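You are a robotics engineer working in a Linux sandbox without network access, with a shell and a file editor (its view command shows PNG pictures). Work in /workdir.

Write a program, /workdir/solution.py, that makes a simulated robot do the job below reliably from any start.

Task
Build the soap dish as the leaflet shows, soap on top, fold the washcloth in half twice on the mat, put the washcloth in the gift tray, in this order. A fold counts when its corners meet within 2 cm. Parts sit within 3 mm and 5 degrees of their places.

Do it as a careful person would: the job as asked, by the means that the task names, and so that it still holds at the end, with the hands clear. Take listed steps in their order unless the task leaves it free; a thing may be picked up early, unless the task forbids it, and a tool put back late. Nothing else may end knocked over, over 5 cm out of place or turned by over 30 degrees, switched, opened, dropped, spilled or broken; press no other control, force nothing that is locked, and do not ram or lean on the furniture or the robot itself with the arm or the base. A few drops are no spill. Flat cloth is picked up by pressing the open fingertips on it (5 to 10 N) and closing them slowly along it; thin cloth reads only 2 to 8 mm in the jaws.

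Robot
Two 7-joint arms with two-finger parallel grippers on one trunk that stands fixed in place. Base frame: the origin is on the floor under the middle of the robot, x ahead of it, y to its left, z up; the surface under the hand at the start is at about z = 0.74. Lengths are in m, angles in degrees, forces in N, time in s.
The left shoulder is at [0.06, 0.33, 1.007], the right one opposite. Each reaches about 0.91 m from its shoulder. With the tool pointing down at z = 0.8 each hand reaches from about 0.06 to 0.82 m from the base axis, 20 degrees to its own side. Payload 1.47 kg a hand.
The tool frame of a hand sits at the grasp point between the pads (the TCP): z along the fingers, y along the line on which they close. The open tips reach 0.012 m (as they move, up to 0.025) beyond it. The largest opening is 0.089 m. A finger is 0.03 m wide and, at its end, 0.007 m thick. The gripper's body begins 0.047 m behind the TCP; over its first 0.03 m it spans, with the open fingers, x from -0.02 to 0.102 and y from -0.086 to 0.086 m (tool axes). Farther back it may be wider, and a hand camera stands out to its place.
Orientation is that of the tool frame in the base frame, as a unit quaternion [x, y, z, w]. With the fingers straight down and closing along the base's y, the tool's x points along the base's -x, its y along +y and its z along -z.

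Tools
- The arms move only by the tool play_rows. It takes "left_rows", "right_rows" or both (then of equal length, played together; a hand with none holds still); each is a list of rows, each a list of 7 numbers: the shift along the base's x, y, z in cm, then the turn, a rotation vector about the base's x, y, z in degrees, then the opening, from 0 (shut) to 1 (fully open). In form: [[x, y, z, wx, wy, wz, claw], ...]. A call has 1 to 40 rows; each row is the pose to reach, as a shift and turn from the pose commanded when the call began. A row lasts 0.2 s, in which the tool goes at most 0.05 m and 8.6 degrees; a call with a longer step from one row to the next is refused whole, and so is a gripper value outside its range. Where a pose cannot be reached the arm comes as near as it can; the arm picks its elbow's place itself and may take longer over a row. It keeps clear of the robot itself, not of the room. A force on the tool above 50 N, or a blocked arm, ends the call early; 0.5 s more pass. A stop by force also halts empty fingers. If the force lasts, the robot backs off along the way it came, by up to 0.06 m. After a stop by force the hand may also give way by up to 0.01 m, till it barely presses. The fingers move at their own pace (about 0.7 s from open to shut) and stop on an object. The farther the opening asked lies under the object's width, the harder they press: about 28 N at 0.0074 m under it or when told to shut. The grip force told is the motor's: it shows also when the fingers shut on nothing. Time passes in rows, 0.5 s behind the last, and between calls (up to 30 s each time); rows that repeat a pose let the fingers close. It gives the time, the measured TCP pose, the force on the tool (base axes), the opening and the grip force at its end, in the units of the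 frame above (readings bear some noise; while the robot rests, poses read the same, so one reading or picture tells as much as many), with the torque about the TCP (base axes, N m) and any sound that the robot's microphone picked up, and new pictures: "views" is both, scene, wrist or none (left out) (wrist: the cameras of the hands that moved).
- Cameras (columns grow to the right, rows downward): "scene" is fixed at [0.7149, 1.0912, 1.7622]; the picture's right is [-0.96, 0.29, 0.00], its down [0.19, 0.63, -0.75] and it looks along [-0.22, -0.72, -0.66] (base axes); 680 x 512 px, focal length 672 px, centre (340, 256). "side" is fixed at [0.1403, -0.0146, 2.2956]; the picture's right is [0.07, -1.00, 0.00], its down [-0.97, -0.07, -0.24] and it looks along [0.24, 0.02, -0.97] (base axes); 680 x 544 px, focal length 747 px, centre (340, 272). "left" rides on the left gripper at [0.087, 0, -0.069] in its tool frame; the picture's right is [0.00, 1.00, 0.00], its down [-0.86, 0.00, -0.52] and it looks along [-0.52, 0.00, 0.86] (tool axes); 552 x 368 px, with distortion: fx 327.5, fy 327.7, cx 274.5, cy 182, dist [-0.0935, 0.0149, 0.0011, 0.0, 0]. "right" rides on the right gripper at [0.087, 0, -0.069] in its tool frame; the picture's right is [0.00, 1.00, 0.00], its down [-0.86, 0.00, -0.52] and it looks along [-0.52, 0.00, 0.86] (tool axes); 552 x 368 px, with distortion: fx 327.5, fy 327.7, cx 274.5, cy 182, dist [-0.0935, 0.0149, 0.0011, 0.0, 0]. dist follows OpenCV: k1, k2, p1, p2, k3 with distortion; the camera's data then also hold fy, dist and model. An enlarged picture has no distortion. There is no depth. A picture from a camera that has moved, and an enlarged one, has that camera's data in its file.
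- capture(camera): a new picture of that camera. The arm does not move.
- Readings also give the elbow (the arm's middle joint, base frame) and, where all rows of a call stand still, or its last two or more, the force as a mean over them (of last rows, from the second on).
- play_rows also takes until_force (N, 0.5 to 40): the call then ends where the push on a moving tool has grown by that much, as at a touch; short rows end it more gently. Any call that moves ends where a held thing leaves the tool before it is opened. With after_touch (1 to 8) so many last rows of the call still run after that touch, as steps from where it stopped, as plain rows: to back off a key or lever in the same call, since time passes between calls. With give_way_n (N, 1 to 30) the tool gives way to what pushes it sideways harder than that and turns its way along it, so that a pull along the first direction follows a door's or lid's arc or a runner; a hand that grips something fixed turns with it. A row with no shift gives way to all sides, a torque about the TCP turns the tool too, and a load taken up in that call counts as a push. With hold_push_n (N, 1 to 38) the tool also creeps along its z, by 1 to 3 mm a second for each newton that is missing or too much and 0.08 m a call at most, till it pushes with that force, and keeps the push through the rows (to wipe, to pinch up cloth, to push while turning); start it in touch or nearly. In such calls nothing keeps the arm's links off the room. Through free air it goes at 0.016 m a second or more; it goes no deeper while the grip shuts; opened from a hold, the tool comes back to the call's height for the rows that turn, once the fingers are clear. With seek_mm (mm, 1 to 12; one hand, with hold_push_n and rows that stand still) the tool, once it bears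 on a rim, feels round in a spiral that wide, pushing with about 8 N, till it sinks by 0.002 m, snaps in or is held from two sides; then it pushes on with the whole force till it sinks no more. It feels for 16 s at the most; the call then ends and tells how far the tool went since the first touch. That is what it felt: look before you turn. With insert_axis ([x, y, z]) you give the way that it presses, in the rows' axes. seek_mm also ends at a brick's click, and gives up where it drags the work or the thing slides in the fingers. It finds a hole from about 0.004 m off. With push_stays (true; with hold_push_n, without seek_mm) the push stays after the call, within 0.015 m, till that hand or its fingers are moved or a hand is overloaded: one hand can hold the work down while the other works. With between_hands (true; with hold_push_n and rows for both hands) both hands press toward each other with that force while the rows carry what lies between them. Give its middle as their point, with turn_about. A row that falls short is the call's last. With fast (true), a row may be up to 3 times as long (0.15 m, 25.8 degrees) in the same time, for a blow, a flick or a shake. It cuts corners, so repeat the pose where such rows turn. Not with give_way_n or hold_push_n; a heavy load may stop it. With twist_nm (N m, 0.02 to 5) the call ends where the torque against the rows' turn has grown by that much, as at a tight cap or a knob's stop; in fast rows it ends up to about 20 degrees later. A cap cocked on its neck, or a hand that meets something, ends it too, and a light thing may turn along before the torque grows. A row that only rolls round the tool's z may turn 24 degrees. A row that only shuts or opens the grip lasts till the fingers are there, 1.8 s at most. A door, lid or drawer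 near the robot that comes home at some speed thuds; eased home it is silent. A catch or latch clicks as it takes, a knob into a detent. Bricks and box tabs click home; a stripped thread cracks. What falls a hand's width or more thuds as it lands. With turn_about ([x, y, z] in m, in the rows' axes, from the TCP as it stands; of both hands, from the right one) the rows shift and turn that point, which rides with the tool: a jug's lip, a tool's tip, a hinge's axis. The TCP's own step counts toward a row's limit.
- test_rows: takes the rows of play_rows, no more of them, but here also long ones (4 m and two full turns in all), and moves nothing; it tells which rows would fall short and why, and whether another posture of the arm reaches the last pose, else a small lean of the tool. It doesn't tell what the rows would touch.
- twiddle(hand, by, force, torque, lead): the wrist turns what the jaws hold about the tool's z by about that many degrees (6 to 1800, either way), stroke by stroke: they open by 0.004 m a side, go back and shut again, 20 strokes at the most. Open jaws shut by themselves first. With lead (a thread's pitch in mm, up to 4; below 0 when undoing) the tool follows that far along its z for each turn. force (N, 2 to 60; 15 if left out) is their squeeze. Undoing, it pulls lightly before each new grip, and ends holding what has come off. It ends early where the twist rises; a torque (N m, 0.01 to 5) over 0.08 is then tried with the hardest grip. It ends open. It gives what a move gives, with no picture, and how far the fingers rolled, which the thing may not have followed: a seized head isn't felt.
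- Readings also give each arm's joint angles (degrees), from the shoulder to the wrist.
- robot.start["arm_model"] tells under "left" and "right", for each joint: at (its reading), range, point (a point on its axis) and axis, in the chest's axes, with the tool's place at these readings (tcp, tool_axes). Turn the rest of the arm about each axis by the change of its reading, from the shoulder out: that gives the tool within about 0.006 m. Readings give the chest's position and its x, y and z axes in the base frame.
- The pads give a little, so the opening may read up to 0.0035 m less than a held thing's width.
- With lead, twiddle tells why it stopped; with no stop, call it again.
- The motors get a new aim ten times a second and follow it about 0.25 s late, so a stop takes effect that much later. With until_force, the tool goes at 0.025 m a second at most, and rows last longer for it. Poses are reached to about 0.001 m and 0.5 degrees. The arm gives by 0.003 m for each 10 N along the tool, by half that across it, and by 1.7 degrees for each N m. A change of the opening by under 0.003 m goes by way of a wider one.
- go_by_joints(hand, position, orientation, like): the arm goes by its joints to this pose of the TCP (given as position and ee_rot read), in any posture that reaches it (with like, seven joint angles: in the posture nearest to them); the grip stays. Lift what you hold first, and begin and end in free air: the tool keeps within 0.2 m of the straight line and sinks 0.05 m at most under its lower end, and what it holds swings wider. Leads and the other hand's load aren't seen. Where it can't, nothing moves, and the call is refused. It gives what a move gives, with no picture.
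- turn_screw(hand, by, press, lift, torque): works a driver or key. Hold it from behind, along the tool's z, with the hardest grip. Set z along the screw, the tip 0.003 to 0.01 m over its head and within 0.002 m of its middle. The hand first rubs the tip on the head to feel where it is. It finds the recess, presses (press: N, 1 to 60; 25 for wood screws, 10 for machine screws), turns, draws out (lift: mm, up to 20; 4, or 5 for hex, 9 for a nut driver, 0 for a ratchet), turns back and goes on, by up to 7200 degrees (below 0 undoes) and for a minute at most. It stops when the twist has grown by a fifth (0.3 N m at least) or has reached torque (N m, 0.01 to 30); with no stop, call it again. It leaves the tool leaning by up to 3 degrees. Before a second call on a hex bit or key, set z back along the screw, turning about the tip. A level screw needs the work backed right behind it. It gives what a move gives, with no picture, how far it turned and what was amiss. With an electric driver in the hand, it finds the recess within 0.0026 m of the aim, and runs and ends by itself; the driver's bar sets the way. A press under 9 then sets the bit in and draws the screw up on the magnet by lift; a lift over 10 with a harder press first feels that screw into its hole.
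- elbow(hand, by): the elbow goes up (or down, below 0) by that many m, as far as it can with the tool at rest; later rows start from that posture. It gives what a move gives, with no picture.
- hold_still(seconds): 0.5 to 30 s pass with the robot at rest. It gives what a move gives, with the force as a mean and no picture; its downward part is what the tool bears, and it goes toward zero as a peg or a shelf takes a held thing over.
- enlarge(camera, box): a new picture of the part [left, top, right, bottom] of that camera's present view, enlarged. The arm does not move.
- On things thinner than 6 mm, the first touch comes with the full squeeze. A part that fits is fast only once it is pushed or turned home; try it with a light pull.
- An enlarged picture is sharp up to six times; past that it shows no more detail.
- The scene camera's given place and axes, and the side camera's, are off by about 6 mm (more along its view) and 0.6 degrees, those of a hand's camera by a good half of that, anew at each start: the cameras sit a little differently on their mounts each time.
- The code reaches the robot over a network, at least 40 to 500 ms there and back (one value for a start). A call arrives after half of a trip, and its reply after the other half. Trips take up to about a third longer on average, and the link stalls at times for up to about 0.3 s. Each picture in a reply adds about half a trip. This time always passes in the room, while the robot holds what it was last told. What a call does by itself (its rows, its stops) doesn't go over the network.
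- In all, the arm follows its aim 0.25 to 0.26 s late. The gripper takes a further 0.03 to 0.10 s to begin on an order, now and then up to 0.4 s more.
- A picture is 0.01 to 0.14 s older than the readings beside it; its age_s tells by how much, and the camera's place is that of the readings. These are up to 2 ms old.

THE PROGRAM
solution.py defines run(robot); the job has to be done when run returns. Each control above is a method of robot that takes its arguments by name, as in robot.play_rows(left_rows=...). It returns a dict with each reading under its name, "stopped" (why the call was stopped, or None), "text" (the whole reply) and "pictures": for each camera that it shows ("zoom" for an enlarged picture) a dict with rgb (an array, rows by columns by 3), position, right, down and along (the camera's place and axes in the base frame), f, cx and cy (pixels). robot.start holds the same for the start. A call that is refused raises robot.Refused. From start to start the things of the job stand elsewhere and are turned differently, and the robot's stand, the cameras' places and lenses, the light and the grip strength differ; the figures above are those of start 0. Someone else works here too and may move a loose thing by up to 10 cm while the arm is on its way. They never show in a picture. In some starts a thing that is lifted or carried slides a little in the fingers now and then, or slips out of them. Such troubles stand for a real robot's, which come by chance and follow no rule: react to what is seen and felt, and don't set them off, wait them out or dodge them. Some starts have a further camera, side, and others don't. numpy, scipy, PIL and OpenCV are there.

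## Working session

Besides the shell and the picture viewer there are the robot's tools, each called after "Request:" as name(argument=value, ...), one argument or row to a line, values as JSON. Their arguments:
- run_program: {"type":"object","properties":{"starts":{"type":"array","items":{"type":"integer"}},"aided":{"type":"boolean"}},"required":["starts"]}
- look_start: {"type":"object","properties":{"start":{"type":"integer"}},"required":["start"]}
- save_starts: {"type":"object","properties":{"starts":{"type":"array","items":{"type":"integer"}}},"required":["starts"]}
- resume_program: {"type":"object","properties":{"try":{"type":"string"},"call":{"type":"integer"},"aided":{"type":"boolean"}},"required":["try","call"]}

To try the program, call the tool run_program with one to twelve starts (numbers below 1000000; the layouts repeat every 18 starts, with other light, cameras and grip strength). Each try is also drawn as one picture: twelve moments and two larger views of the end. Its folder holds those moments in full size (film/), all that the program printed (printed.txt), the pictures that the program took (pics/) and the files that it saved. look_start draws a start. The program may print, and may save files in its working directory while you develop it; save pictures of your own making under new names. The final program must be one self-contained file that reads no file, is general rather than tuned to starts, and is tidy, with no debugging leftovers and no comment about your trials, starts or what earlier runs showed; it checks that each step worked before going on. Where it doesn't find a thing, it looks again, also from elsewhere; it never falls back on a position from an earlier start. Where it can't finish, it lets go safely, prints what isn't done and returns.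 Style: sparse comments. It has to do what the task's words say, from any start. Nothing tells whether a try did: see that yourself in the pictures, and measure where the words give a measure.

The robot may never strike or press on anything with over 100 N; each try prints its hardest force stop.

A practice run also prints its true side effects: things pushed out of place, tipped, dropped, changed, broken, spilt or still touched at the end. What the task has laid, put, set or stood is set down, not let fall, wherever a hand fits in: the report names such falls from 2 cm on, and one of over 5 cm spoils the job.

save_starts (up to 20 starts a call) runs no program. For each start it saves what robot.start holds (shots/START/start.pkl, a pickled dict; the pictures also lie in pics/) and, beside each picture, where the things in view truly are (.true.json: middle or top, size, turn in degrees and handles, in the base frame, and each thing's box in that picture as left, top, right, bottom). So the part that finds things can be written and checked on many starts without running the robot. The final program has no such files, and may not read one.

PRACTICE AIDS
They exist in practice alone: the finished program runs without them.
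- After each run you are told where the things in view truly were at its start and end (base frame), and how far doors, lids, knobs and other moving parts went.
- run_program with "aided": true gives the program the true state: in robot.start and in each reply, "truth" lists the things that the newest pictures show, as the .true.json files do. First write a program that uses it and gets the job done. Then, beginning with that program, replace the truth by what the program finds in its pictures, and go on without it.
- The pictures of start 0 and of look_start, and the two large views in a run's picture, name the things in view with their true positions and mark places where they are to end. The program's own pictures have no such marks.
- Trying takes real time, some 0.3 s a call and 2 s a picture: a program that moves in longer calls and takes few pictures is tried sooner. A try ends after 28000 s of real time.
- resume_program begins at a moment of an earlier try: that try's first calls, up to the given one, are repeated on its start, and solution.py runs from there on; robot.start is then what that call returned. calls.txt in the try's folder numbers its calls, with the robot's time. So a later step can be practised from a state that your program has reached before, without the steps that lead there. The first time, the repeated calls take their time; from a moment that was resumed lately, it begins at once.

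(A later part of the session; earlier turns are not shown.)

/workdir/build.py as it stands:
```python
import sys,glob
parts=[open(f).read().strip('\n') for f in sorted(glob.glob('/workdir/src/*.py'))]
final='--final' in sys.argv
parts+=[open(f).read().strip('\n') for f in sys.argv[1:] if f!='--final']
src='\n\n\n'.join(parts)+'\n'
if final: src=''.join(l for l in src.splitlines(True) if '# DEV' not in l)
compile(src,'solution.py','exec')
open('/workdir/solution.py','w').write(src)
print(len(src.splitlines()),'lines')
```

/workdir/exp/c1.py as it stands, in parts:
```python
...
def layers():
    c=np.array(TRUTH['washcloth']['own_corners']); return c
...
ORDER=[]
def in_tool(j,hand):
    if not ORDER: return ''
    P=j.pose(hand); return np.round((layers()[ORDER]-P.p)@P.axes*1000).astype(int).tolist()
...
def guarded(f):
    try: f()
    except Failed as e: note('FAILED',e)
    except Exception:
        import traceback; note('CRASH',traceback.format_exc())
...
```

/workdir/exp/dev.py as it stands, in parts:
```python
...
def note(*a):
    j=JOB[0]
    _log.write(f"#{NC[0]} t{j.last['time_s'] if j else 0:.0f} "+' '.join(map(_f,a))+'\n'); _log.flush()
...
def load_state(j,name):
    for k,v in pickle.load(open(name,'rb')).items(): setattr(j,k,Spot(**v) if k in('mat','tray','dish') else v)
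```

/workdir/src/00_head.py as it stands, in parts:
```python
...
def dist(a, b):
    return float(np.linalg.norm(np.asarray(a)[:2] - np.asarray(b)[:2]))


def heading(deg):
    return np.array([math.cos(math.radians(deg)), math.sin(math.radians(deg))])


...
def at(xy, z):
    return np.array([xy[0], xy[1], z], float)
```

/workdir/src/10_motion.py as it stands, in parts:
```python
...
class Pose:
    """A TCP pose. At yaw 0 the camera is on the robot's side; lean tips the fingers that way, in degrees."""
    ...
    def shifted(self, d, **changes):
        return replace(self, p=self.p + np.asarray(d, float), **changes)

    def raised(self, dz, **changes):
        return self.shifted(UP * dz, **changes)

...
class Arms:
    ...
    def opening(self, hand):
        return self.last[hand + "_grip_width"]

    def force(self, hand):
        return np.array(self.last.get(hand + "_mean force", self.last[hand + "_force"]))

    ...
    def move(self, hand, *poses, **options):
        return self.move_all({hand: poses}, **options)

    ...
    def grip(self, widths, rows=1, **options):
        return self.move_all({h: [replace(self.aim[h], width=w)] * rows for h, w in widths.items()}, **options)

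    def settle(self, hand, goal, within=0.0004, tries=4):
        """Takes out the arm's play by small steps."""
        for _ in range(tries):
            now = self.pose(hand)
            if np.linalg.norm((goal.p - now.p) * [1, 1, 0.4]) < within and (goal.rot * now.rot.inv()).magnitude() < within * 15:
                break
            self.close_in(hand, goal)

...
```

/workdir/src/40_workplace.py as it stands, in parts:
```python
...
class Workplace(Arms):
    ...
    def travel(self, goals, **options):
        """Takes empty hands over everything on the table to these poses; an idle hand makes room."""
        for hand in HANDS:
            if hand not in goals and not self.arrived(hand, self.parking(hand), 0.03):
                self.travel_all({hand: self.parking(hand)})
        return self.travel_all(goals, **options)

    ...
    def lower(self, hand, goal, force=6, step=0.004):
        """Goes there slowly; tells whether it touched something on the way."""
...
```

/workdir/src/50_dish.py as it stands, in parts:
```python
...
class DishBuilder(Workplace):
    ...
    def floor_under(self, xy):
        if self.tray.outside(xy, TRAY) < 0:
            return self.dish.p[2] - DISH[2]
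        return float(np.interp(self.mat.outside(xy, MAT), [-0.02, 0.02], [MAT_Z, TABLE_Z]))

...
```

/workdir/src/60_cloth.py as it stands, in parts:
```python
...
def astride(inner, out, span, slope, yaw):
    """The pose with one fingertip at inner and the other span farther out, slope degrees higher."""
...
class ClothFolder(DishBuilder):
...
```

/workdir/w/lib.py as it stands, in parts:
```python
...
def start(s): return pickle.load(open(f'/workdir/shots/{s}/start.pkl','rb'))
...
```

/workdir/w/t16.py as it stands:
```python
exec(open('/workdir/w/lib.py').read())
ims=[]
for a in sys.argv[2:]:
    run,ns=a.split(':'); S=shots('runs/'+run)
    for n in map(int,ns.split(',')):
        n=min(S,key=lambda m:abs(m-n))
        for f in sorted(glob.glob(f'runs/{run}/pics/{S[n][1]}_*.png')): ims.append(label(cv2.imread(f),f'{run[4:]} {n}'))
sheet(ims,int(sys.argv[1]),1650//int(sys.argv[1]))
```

```bash
cd /workdir; for s in 2 3 4 5 8 9 11 14; do echo "=== $s"; grep -E "TROUBLE|FAILED|CRASH|DONE|FOLD|FLAT|TRAY|STOP|SOUND|uncover|stray|short|draw|taut|pinched|edge |laid|place|Error|line " runs/031_start$s/log.txt | cut -c1-260; done; cat runs/031_start*/log.txt | grep -E " (touch|rub) " | grep -v edge | awk '{print $3,$4,$5,$6}' | tr '\n' ';'
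```

```text
=== 2
#106 t245 uncover 0.04 1
#155 t340 DISH DONE
#155 t340 VARIANT {side:1 inset:0.04 depth:0.021 draw:0.012 rise:0.012}
#161 t357 pinched [[P<508.7,366.6,768.1 y-69.1 l0.4,-0.2> 0.0032]]
#171 t384 pinched [[P<350.4,112.6,767.7 y-101.9 l0.4,-0.4> 0.0053] [P<466.0,-115.3,769.9 y158.9 l0.8,0.6> 0.003]]
#173 t390 taut 0.1265 [[0.5 -3.4 0.2] [-0.2 2.1 -1]] [0.0048 0.003]
#183 t415 FLAT
#183 t415 place <491.8,-40.9,742.0 y0.0 s0.00> 1 2.776e-18
#189 t434 pinched [[P<551.1,80.6,770.5 y-92.8 l0.6,-0.3> 0.0081] [P<551.2,-167.0,770.2 y89.8 l0.3,-0.0> 0.0044]]
#196 t454 FOLD1 ABCD[3, 0, 1, 2] along [0, 5, -291, -294] across [0, 2, 3, 1] z [5, 13, 13, 5] xy 299 top 0.756
#200 t462 edge touch [0.1981 -0.7426 1.948] [-1 0.2 2.2] [0.08957 -0.04568 -0.03451]
#201 t466 edge grasp 0.0049 [[-40 -232 -100] [-42 -232 -110] [-28 3 -2] [-29 8 21]]
#205 t479 FOLD2 ABCD[3, 0, 1, 2] along [0, 5, 27, 12] across [0, 3, -2, -4] z [5, 11, 14, 29] xy 27 top 0.777
#212 t495 edge touch [0.1377 0.3217 2.323] [-0.3 -0.9 3.5] [-0.1372 -0.03124 0.0448]
#213 t498 edge grasp 0.0051 [[-19 -9 43] [-18 -12 39] [2 -1 14] [-5 1 10]]
#216 t513 laid [[-52 58 72] [-51 52 63] [2 -1 15] [-5 1 8]]
#219 t520 IN TRAY ABCD[3, 0, 1, 2] along [0, 9, 108, 97] across [0, 2, -11, -10] z [7, 11, 16, 30] xy 109 top 0.802
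=== 3
#154 t337 DISH DONE
#154 t337 VARIANT {side:1 inset:0.055 depth:0.021 draw:0.012 rise:0.012}
#162 t357 pinched [[P<676.2,337.8,770.5 y-76.5 l0.1,-0.1> 0.0075]]
#177 t397 pinched [[P<536.4,56.6,770.1 y-131.5 l0.6,-0.6> 0.0075] [P<555.1,-188.3,770.3 y149.1 l0.3,0.2> 0.0067]]
#178 t398 STOP stopped in row 3 (left hand): the held thing left the tool; the commanded pose is now the measured one
#178 t398 FAILED the washcloth slipped out of the fingers
=== 4
#131 t248 uncover 0.06 1
#134 t254 TROUBLE the grip missed
#140 t263 short [left] None [[P<556.8,499.2,847.3 y134.7 l-0.1,-0.1> P<554.5,495.3,839.5 y135.0 l-0.0,0.0> [-19.5 18.8 0.8 113.5 -0.3 47.9 -63.9]]]
#141 t264 uncover 0.06 1
#184 t349 TROUBLE a slat does not go into its pocket
#220 t426 TROUBLE a slat does not go into its pocket
#282 t530 DISH DONE
#282 t530 VARIANT {side:1 inset:0.075 depth:0.021 draw:0.012 rise:0.012}
#288 t544 pinched [[P<511.7,418.8,769.6 y-72.9 l0.5,0.2> 0.0037]]
#301 t579 pinched [[P<359.7,178.2,767.9 y-101.1 l0.6,-0.2> 0.0044] [P<476.4,-52.5,770.3 y158.7 l0.6,0.3> 0.0086]]
#303 t585 taut 0.1318 [[-0.4 -2.3 -0.9] [0 2.1 -0.5]] [0.0044 0.0032]
#311 t605 FLAT
#311 t605 place <492.0,20.3,742.0 y0.0 s0.00> 1 0.002
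#317 t622 pinched [[P<548.4,146.1,770.5 y-91.5 l0.0,0.0> 0.0084] [P<548.7,-100.6,770.6 y91.6 l0.3,0.0> 0.008]]
#324 t640 FOLD1 ABCD[3, 0, 1, 2] along [0, 5, -292, -294] across [0, 2, 1, -2] z [9, 16, 13, 5] xy 299 top 0.756
#324 t640 CRASH Traceback (most recent call last):
  File "solution.py", line 1860, in guarded
  File "solution.py", line 1867, in f
    j.build_dish(); note('DISH DONE'); save_state(j); cloth_stage(j)
  File "solution.py", line 1857, in cloth_stage
    j.second_fold(j.four_corners(o,place.yaw),side); o=j.look_at_cloth(0.756,0.32); note('FOLD2',abcd(e,side))
  File "solution.py", line 1764, in second_fold
TypeError: 'NoneType' object is not subscriptable
=== 5
#182 t376 DISH DONE
#182 t376 VARIANT {side:1 inset:0.04 depth:0.021 draw:0.012 rise:0.012}
#191 t395 pinched [[P<690.8,350.4,767.9 y-64.5 l0.1,-0.2> 0.0024]]
#203 t433 pinched [[P<541.6,188.0,767.7 y-110.0 l1.0,-0.6> 0.0043] [P<635.5,-61.0,770.4 y159.5 l0.2,0.5> 0.008]]
#205 t440 taut 0.1405 [[-1.2 -2.5 -0.3] [-0.3 2.2 0.3]] [0.0043 0.0023]
#214 t463 FLAT
#214 t463 place <602.7,-39.9,742.0 y0.0 s0.00> -1 0.399
#223 t487 pinched [[P<703.3,112.9,770.5 y-92.6 l0.1,0.2> 0.0077] [P<705.2,-135.6,770.5 y89.8 l0.0,0.0> 0.0087]]
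#229 t506 FOLD1 ABCD[2, 1, 0, 3] along [0, -5, -302, -297] across [0, 2, 1, 1] z [5, 16, 13, 5] xy 302 top 0.765
#236 t520 edge touch [0.01956 0.005546 2.36] [-0.5 1.2 3.9] [-0.1003 -0.0529 0.02321]
#237 t524 edge grasp 0.0046 [[-39 238 -103] [-41 229 -110] [-36 -8 12] [-30 -12 22]]
#243 t540 FOLD2 ABCD[2, 1, 0, 3] along [0, -3, 6, -6] across [0, 3, 3, 0] z [5, 12, 16, 29] xy 12 top 0.775
#249 t555 edge touch [1.149 1.632 3.38] [-0.4 -0.7 2.1] [0.1054 0.01995 0.0265]
#250 t563 edge grasp 0.0076 [[0 4 26] [-5 2 16] [3 2 0] [-3 -2 3]]
#253 t575 laid [[-16 -70 78] [-6 2 17] [1 1 2] [-3 -2 2]]
#255 t580 IN TRAY ABCD[2, 1, 0, 3] along [0, 81, 91, 85] across [0, 64, 66, 66] z [12, 10, 17, 31] xy 113 top 0.789
=== 8
#119 t236 STOP stopped in row 4 (right hand): the arm was blocked (forearm on something outside); the commanded pose is now the measured one
#119 t236 short [right] stopped in row 4 (right hand): the arm was blocked (forearm on something outside); the commanded pose is now the measured one [[P<395.1,-385.8,896.1 y172.1 l31.2,3.9> P<496.3,-449.5,892.3 y164.7 l22.4,-6.1> [41.5 -77.5 -69.3 167.6 -81.7
#120 t237 TROUBLE the right arm does not get to [ 0.5  -0.45  0.89]
#131 t254 STOP stopped in row 4 (right hand): the arm was blocked (forearm on something outside); the commanded pose is now the measured one
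#131 t254 short [right] stopped in row 4 (right hand): the arm was blocked (forearm on something outside); the commanded pose is now the measured one [[P<405.8,-392.6,893.4 y171.0 l30.0,3.1> P<496.3,-449.5,892.3 y164.7 l22.4,-6.1> [42.3 -68.6 -68.9 165 -79 47.
#132 t255 TROUBLE the right arm does not get to [ 0.5  -0.45  0.89]
#138 t262 STOP stopped in row 4 (right hand): the arm was blocked; the commanded pose is now the measured one
#138 t262 short [right] stopped in row 4 (right hand): the arm was blocked; the commanded pose is now the measured one [[P<386.2,-341.9,881.8 y177.8 l24.6,1.7> P<393.2,-332.7,882.3 y179.5 l23.2,-0.2> [47.7 -64 -61.8 167.6 -74 50.3 46.8]]]
#139 t263 TROUBLE the right arm does not get to [ 0.39 -0.33  0.88]
#150 t280 STOP stopped in row 4 (right hand): the arm was blocked; the commanded pose is now the measured one
#150 t280 short [right] stopped in row 4 (right hand): the arm was blocked; the commanded pose is now the measured one [[P<409.8,-398.9,895.9 y170.8 l30.2,2.0> P<496.3,-449.5,892.3 y164.7 l22.4,-6.1> [40.1 -62 -66.8 164.4 -76.1 41.5 43.1]]]
#151 t281 STOP stopped in row 2 (right hand): the arm was blocked; the commanded pose is now the measured one
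#151 t281 TROUBLE the right arm does not get to [ 0.5  -0.45  0.89]
#161 t298 STOP stopped in row 4 (right hand): the arm was blocked (forearm on something outside); the commanded pose is now the measured one
#161 t298 short [right] stopped in row 4 (right hand): the arm was blocked (forearm on something outside); the commanded pose is now the measured one [[P<398.8,-392.2,897.6 y171.7 l31.5,3.2> P<496.3,-449.5,892.3 y164.7 l22.4,-6.1> [40.8 -74.8 -69 166.9 -81.3 5
#162 t299 TROUBLE the right arm does not get to [ 0.5  -0.45  0.89]
#166 t303 FAILED the right arm does not get to [ 0.5  -0.45  0.89]
=== 9
#130 t294 STOP stopped in row 2 (left hand): the held thing left the tool; the commanded pose is now the measured one
#130 t294 TROUBLE a part slipped out of the fingers
#167 t370 DISH DONE
#167 t370 VARIANT {side:1 inset:0.075 depth:0.021 draw:0.006 rise:0.012}
#173 t390 pinched [[P<583.7,437.2,771.0 y-81.4 l0.7,-0.3> 0.0069]]
#174 t393 STOP stopped in row 10 (left hand): the held thing left the tool; the commanded pose is now the measured one
#174 t393 FAILED the washcloth slipped out of the fingers
=== 11
#50 t118 TROUBLE the grip missed
#134 t304 DISH DONE
#134 t304 VARIANT {side:1 inset:0.055 depth:0.024 draw:0.012 rise:0.012}
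#140 t320 pinched [[P<583.2,272.7,770.2 y-60.1 l0.6,0.2> 0]]
#140 t320 FAILED the washcloth slipped out of the fingers
=== 14
#124 t257 DISH DONE
#124 t257 VARIANT {side:1 inset:0.055 depth:0.021 draw:0.012 rise:0.012}
#131 t275 pinched [[P<607.0,170.7,770.3 y163.0 l0.5,-0.4> 0.0003] [P<502.4,52.4,768.2 y113.6 l0.5,0.1> 0.0034]]
#131 t275 FAILED the washcloth slipped out of the fingers
touch [-0.3 -0.3 0.9];touch [0.3 -0.6 0.8];touch [0.1 0.2 5.6];rub [0.5 0.2 1.4];touch [0.5 0.6 4.1];rub [1.4 0.3 3.9];rub [1.5 0.3 3.8];touch [-0 0.1 0.8];touch [-0.7 0.3 4.9];rub [-0.4 0.7 -0.2];touch [-0.6 0.3 -2.5];touch [0.4 -0.5 1.8];touch [0.5 -0.9 7];rub [-0.2 -1 2.8];touch [-0.2 -0.9 7.5];rub [-0.6 -0.9 6.8];rub [-1.3 -0.3 1.3];touch [1.1 -0.3 6.9];rub [2.5 0.4 1.1];touch [-0.6 0.9 -2.3];touch [0.2 0.2 1.9];touch [1 -0.1 7.5];rub [-0.6 0.3 1.7];touch [-0.6 0.6 0.4];touch [0.3 -0.2 0.7];touch [2.1 0.3 6.2];rub [1.8 0.2 0.1];touch [0.3 0.1 0.7];touch [0 0.2 1.3];touch [0.1 0.9 0.9];touch [0.6 0.2 4.9];rub [0.2 0.8 -0.2];touch [0.3 0.4 1.9];touch [0.4 -0 0.2];touch [-0.8 0.8 -0.1];touch [-0.3 0.6 0.8];touch [-0.9 1.8 0.4];touch [-1 0.3 -1.5];touch [-1.1 0 7.4];rub [-1.6 0.7 2.4];touch [1.8 1 7.4];rub [2.8 0.5 1];touch [1.9 -0.8 5];rub [1.8 -0.9 4.8];rub [1.9 -0.5 4.9];touch [0.5 0.8 4.7];rub [1 0.5 4.5];rub [0.5 0.3 4.8];touch [1.8 1 4.6];rub [1.3 -0 4.1];rub [1.4 0.3 4.3];touch [0.5 1.1 4.7];rub [0.5 1 4.5];rub [0.5 1.1 4.5];touch [-0.4 -0.5 4.4];rub [-0.3 0.2 -2.9];touch [1.2 -1.5 1.1];touch [0.5 -0.1 -1.5];touch [0.3 -0.5 1];touch [-0.2 -0.7 0.9];touch [-0.7 -0.8 1.2];touch [0.9 -0.4 6.9];rub [0.8 -1.2 -0.1];touch [0.8 -0.5 1.7];touch [0 0.5 1];touch [-0.2 -0.5 4.9];rub [0.4 -1 -0.1];touch [-0 -0.8 0.7];touch [0.6 0.3 1.6];touch [-0.4 -0.9 0.7];touch [0 -1.1 1.1];touch [1.4 0.8 9.1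];rub [1.6 0.9 1.6];touch [0.2 -0.1 9];rub [0.5 0.4 2.5];touch [0.4 0.8 7.6];rub [0.4 1.7 0.6];touch [-0.8 -0.4 0.6];touch [-0.7 0.2 6.4];rub [-0.2 0.5 0.2];
```

```bash
cd /workdir
cat > exp/c3.py <<'E'
def variant():
    L=open('/workdir/w/queue.txt').read().strip().split('\n'); open('/workdir/w/queue.txt','w').write('\n'.join(L[1:]))
    res('==',L[0]); return eval(L[0])
def res(*a):
    note(*a); open('/workdir/w/results.txt','a').write(os.path.basename(os.getcwd())[:3]+' '+' '.join(map(_f,a))+'\n')
def scoop(edge,out,yaw,depth,rise,gap,most,spans):
    def pose(span):
        a=min(math.degrees(math.asin(min(rise/(span+0.007),1))),most)
        return astride(edge+at(-out*depth,(span+0.007)*math.sin(math.radians(a))),out,span,-a,yaw)
    return [pose(s) for s in spans]
def load_share(j,h):
    P=j.pose(h); return round(float(j.force(h)[2]),1), round(float((np.array(j.last[h+'_ft_torque'])@P.axes)[0]),3)
def run(robot):
    j=ClothFolder(robot); JOB[0]=j; V=variant()
    load_state(j,'/workdir/runs/031_start5/state.pkl')
    for t in robot.start['truth']: TRUTH[t['name']]=t
    ORDER[:]=[2,1,0,3]; side=-1; h='right'
    def f():
        c=layers(); k=c[:,:2].mean(0); out=heading(V.get('out',180)); d=V['d']
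        if V.get('out',180)==180: edge=k+np.array([0,V.get('inset',.02)]); yaw=90
        elif V['out']==270: edge=k+np.array([V.get('inset',.02),0]); yaw=180
        else: edge=k; yaw=135
        w0=d+0.012
        path=scoop(at(edge,j.floor_under(edge)),out,yaw,d,V.get('rise',.0135),0.012,V.get('most',32),np.linspace(w0,0.0005,13))
        j.travel({h:path[0].raised(0.08)})
        j.move(h,path[0].raised(0.025),path[0].raised(0.025),step=0.025); j.settle(h,path[0].raised(0.025),0.0007,2)
        j.lower(h,j.aim[h].raised(-0.035),6)
        off=j.aim[h].p-path[0].p; res('touch',off*1000,load_share(j,h))
        i0=0
        for i in V.get('phases',(2,5,8,12)):
            off=j.aim[h].p-path[i0].p
            j.move(h,*[q.shifted(off*[0,0,1]) for q in path[i0+1:i+1]],turn=8,hold_push_n=V.get('f',10),views='wrist'); i0=i
            res(round(j.opening(h)*1000,1),round(dist(j.pose(h).lean,(0,0))),'dz',round((j.pose(h).p[2]-path[i].p[2])*1000,1),load_share(j,h),in_tool(j,h))
        j.grip({h:0}); a=j.aim[h]
        j.move(h,a.shifted(at(-out*0.005,0.04)),Pose(a.p+at(-out*0.05,0.17),a.yaw),step=0.025,views='wrist'); res('lift',j.opening(h),in_tool(j,h))
    guarded(f)
E
python3 build.py exp/dev.py exp/c1.py exp/c3.py; : > w/results.txt; cat > w/queue.txt <<'E'
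dict(d=.04)
dict(d=.028)
dict(d=.045,out=225)
dict(d=.04,most=18,f=18)
E
```

```text
1906 lines
```

Request:
resume_program(
  try="031_start5",
  call=243,
  aided=true,
)

```text
start 5: the program ran to its end; ended at 563 s after 12 calls; force stops 2, the hardest at 70 N; side effects: washcloth is still touched; picture: runs/032_start5/film.png
truly, at the start (base frame, m): slat middle [0.549, 0.333, 0.748], turned -30.0 degrees; slat middle [0.603, 0.409, 0.748], turned 98.0 degrees; slat middle [0.59, 0.093, 0.75], turned 67.0 degrees; slat middle [0.697, 0.184, 0.748], turned -82.0 degrees; slat middle [0.7, 0.006, 0.75], turned -164.0 degrees; slat middle [0.589, -0.109, 0.75], turned 158.0 degrees; orange soap middle [0.666, -0.334, 0.758], turned -161.0 degrees; washcloth middle [0.805, 0.324, 0.757], its own corners [[0.824, 0.32, 0.743], [0.865, 0.211, 0.743], [0.677, 0.343, 0.743], [0.857, 0.486, 0.744]], 42% lying open; mat top [0.712, -0.04, 0.742], turned 90.0 degrees; gift tray inside top [0.666, -0.334, 0.745], turned 27.0 degrees
truly, at the end (base frame, m): slat middle [0.711, -0.498, 0.762], turned -153.0 degrees; slat middle [0.688, -0.51, 0.762], turned 27.0 degrees; slat middle [0.758, -0.474, 0.762], turned 27.0 degrees; slat middle [0.734, -0.486, 0.762], turned -153.0 degrees; slat middle [0.804, -0.451, 0.762], turned -153.0 degrees; slat middle [0.78, -0.462, 0.762], turned 27.0 degrees; orange soap middle [0.746, -0.48, 0.783], turned -153.0 degrees; washcloth middle [0.591, -0.129, 0.855], its own corners [[0.591, -0.175, 0.941], [0.59, -0.171, 0.933], [0.589, -0.174, 0.919], [0.594, -0.17, 0.943]], 12% lying open; mat top [0.712, -0.04, 0.742], turned 90.0 degrees; gift tray inside top [0.667, -0.334, 0.745], turned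 27.0 degrees; gift tray middle [0.696, -0.391, 0.753], turned -153.0 degrees; soap dish middle [0.746, -0.48, 0.752], turned -153.0 degrees
```

```bash
cd /workdir; cat w/results.txt; cat w/queue.txt; grep STOP runs/032_start5/log.txt; python3 w/t16.py 3 032_start5:$(ls runs/032_start5/r*.pkl | sed 's/.*\/r0*//; s/.pkl//' | tr '\n' ',' | sed 's/,$//')
```

```text
032 == dict(d=.04)
032 touch [0.05327 0.75 0.79] [3.7 0.11]
032 43.9 16 dz -0.7 [7.8 0.06] [[21 18 21] [17 19 15] [27 16 7] [16 3 -4]]
032 33.8 19 dz -1.3 [15.1 -0.53] [[21 13 23] [17 14 16] [27 11 4] [15 2 -4]]
032 17.8 23 dz 2.5 [4.9 0.057] [[19 6 21] [17 6 9] [21 3 -2] [14 -6 -4]]
032 11.9 27 dz 7 [6.6 0.107] [[18 4 20] [15 4 8] [20 1 -2] [14 -3 -4]]
032 lift 0.0088 [[18 3 20] [15 3 6] [19 1 -2] [14 -2 -4]]
dict(d=.028)
dict(d=.045,out=225)
dict(d=.04,most=18,f=18)#9 t557 STOP stopped in row 3 (right hand): the force on the tool passed its limit at 70 N (the readings are from after the stop); the commanded pose is now the measured one
#10 t558 STOP stopped in row 3 (right hand): the force on the tool passed its limit at 54 N (the readings are from after the stop); the commanded pose is now the measured one
```

View /workdir/w/a.png

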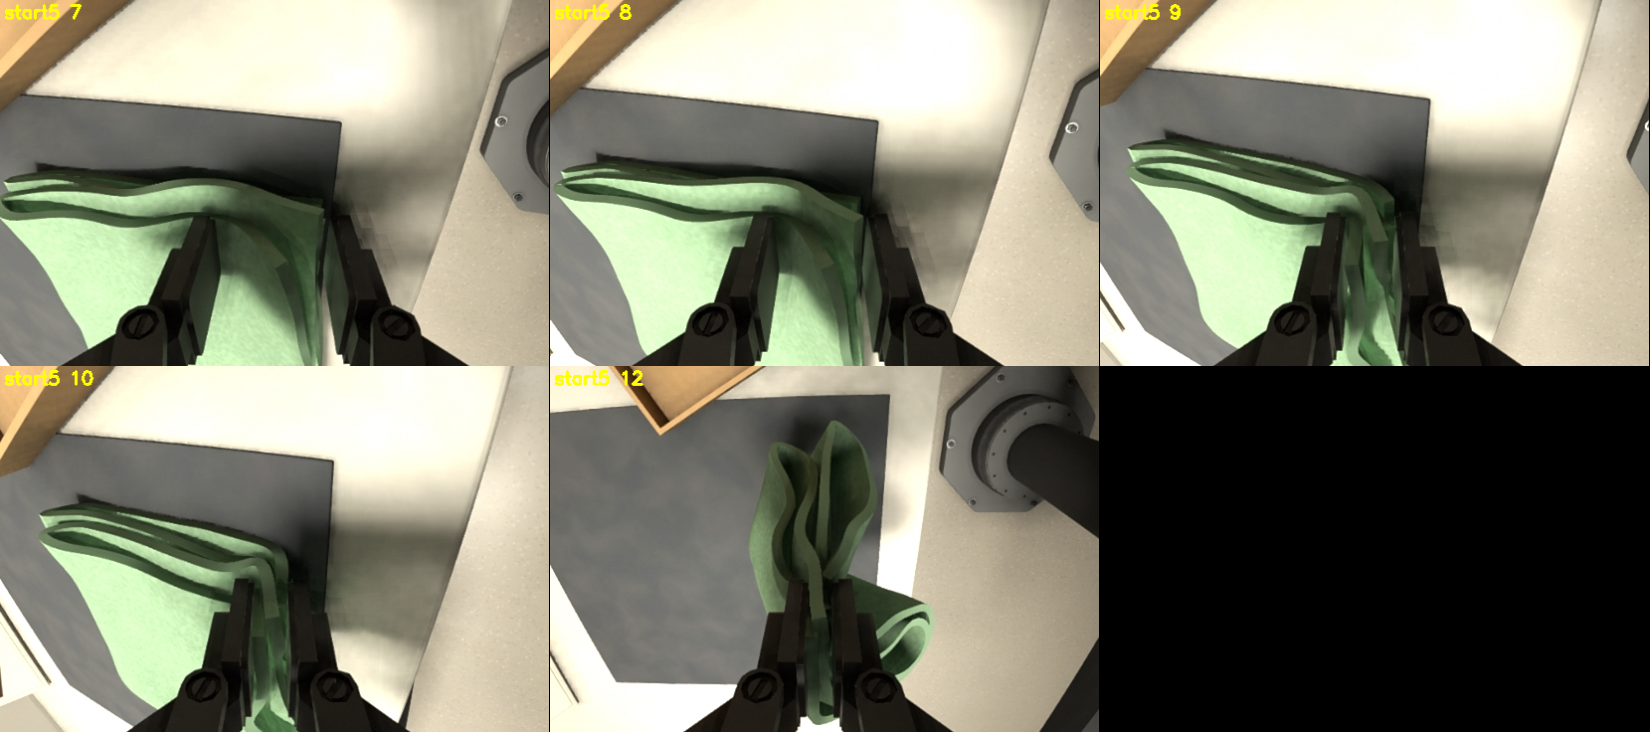

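```bash
cd /workdir && wc -l src/*.py exp/*.py && cat build.py
```

```text
    49 src/00_head.py
   186 src/10_motion.py
   126 src/20_camera.py
   161 src/25_fitting.py
   169 src/30_finding.py
    87 src/35_outline.py
   156 src/40_workplace.py
   511 src/50_dish.py
   337 src/60_cloth.py
    38 exp/c1.py
     7 exp/c2.py
    36 exp/c3.py
    88 exp/common.py
     5 exp/d1.py
    28 exp/dev.py
    36 exp/e1.py
    24 exp/e10.py
    28 exp/e11.py
    33 exp/e12.py
    14 exp/e13.py
    27 exp/e2.py
    30 exp/e3.py
    32 exp/e4.py
    21 exp/e5.py
    19 exp/e6.py
    20 exp/e7.py
    24 exp/e8.py
    26 exp/e9.py
  2318 total
import sys,glob
parts=[open(f).read().strip('\n') for f in sorted(glob.glob('/workdir/src/*.py'))]
final='--final' in sys.argv
parts+=[open(f).read().strip('\n') for f in sys.argv[1:] if f!='--final']
src='\n\n\n'.join(parts)+'\n'
if final: src=''.join(l for l in src.splitlines(True) if '# DEV' not in l)
compile(src,'solution.py','exec')
open('/workdir/solution.py','w').write(src)
print(len(src.splitlines()),'lines')
```

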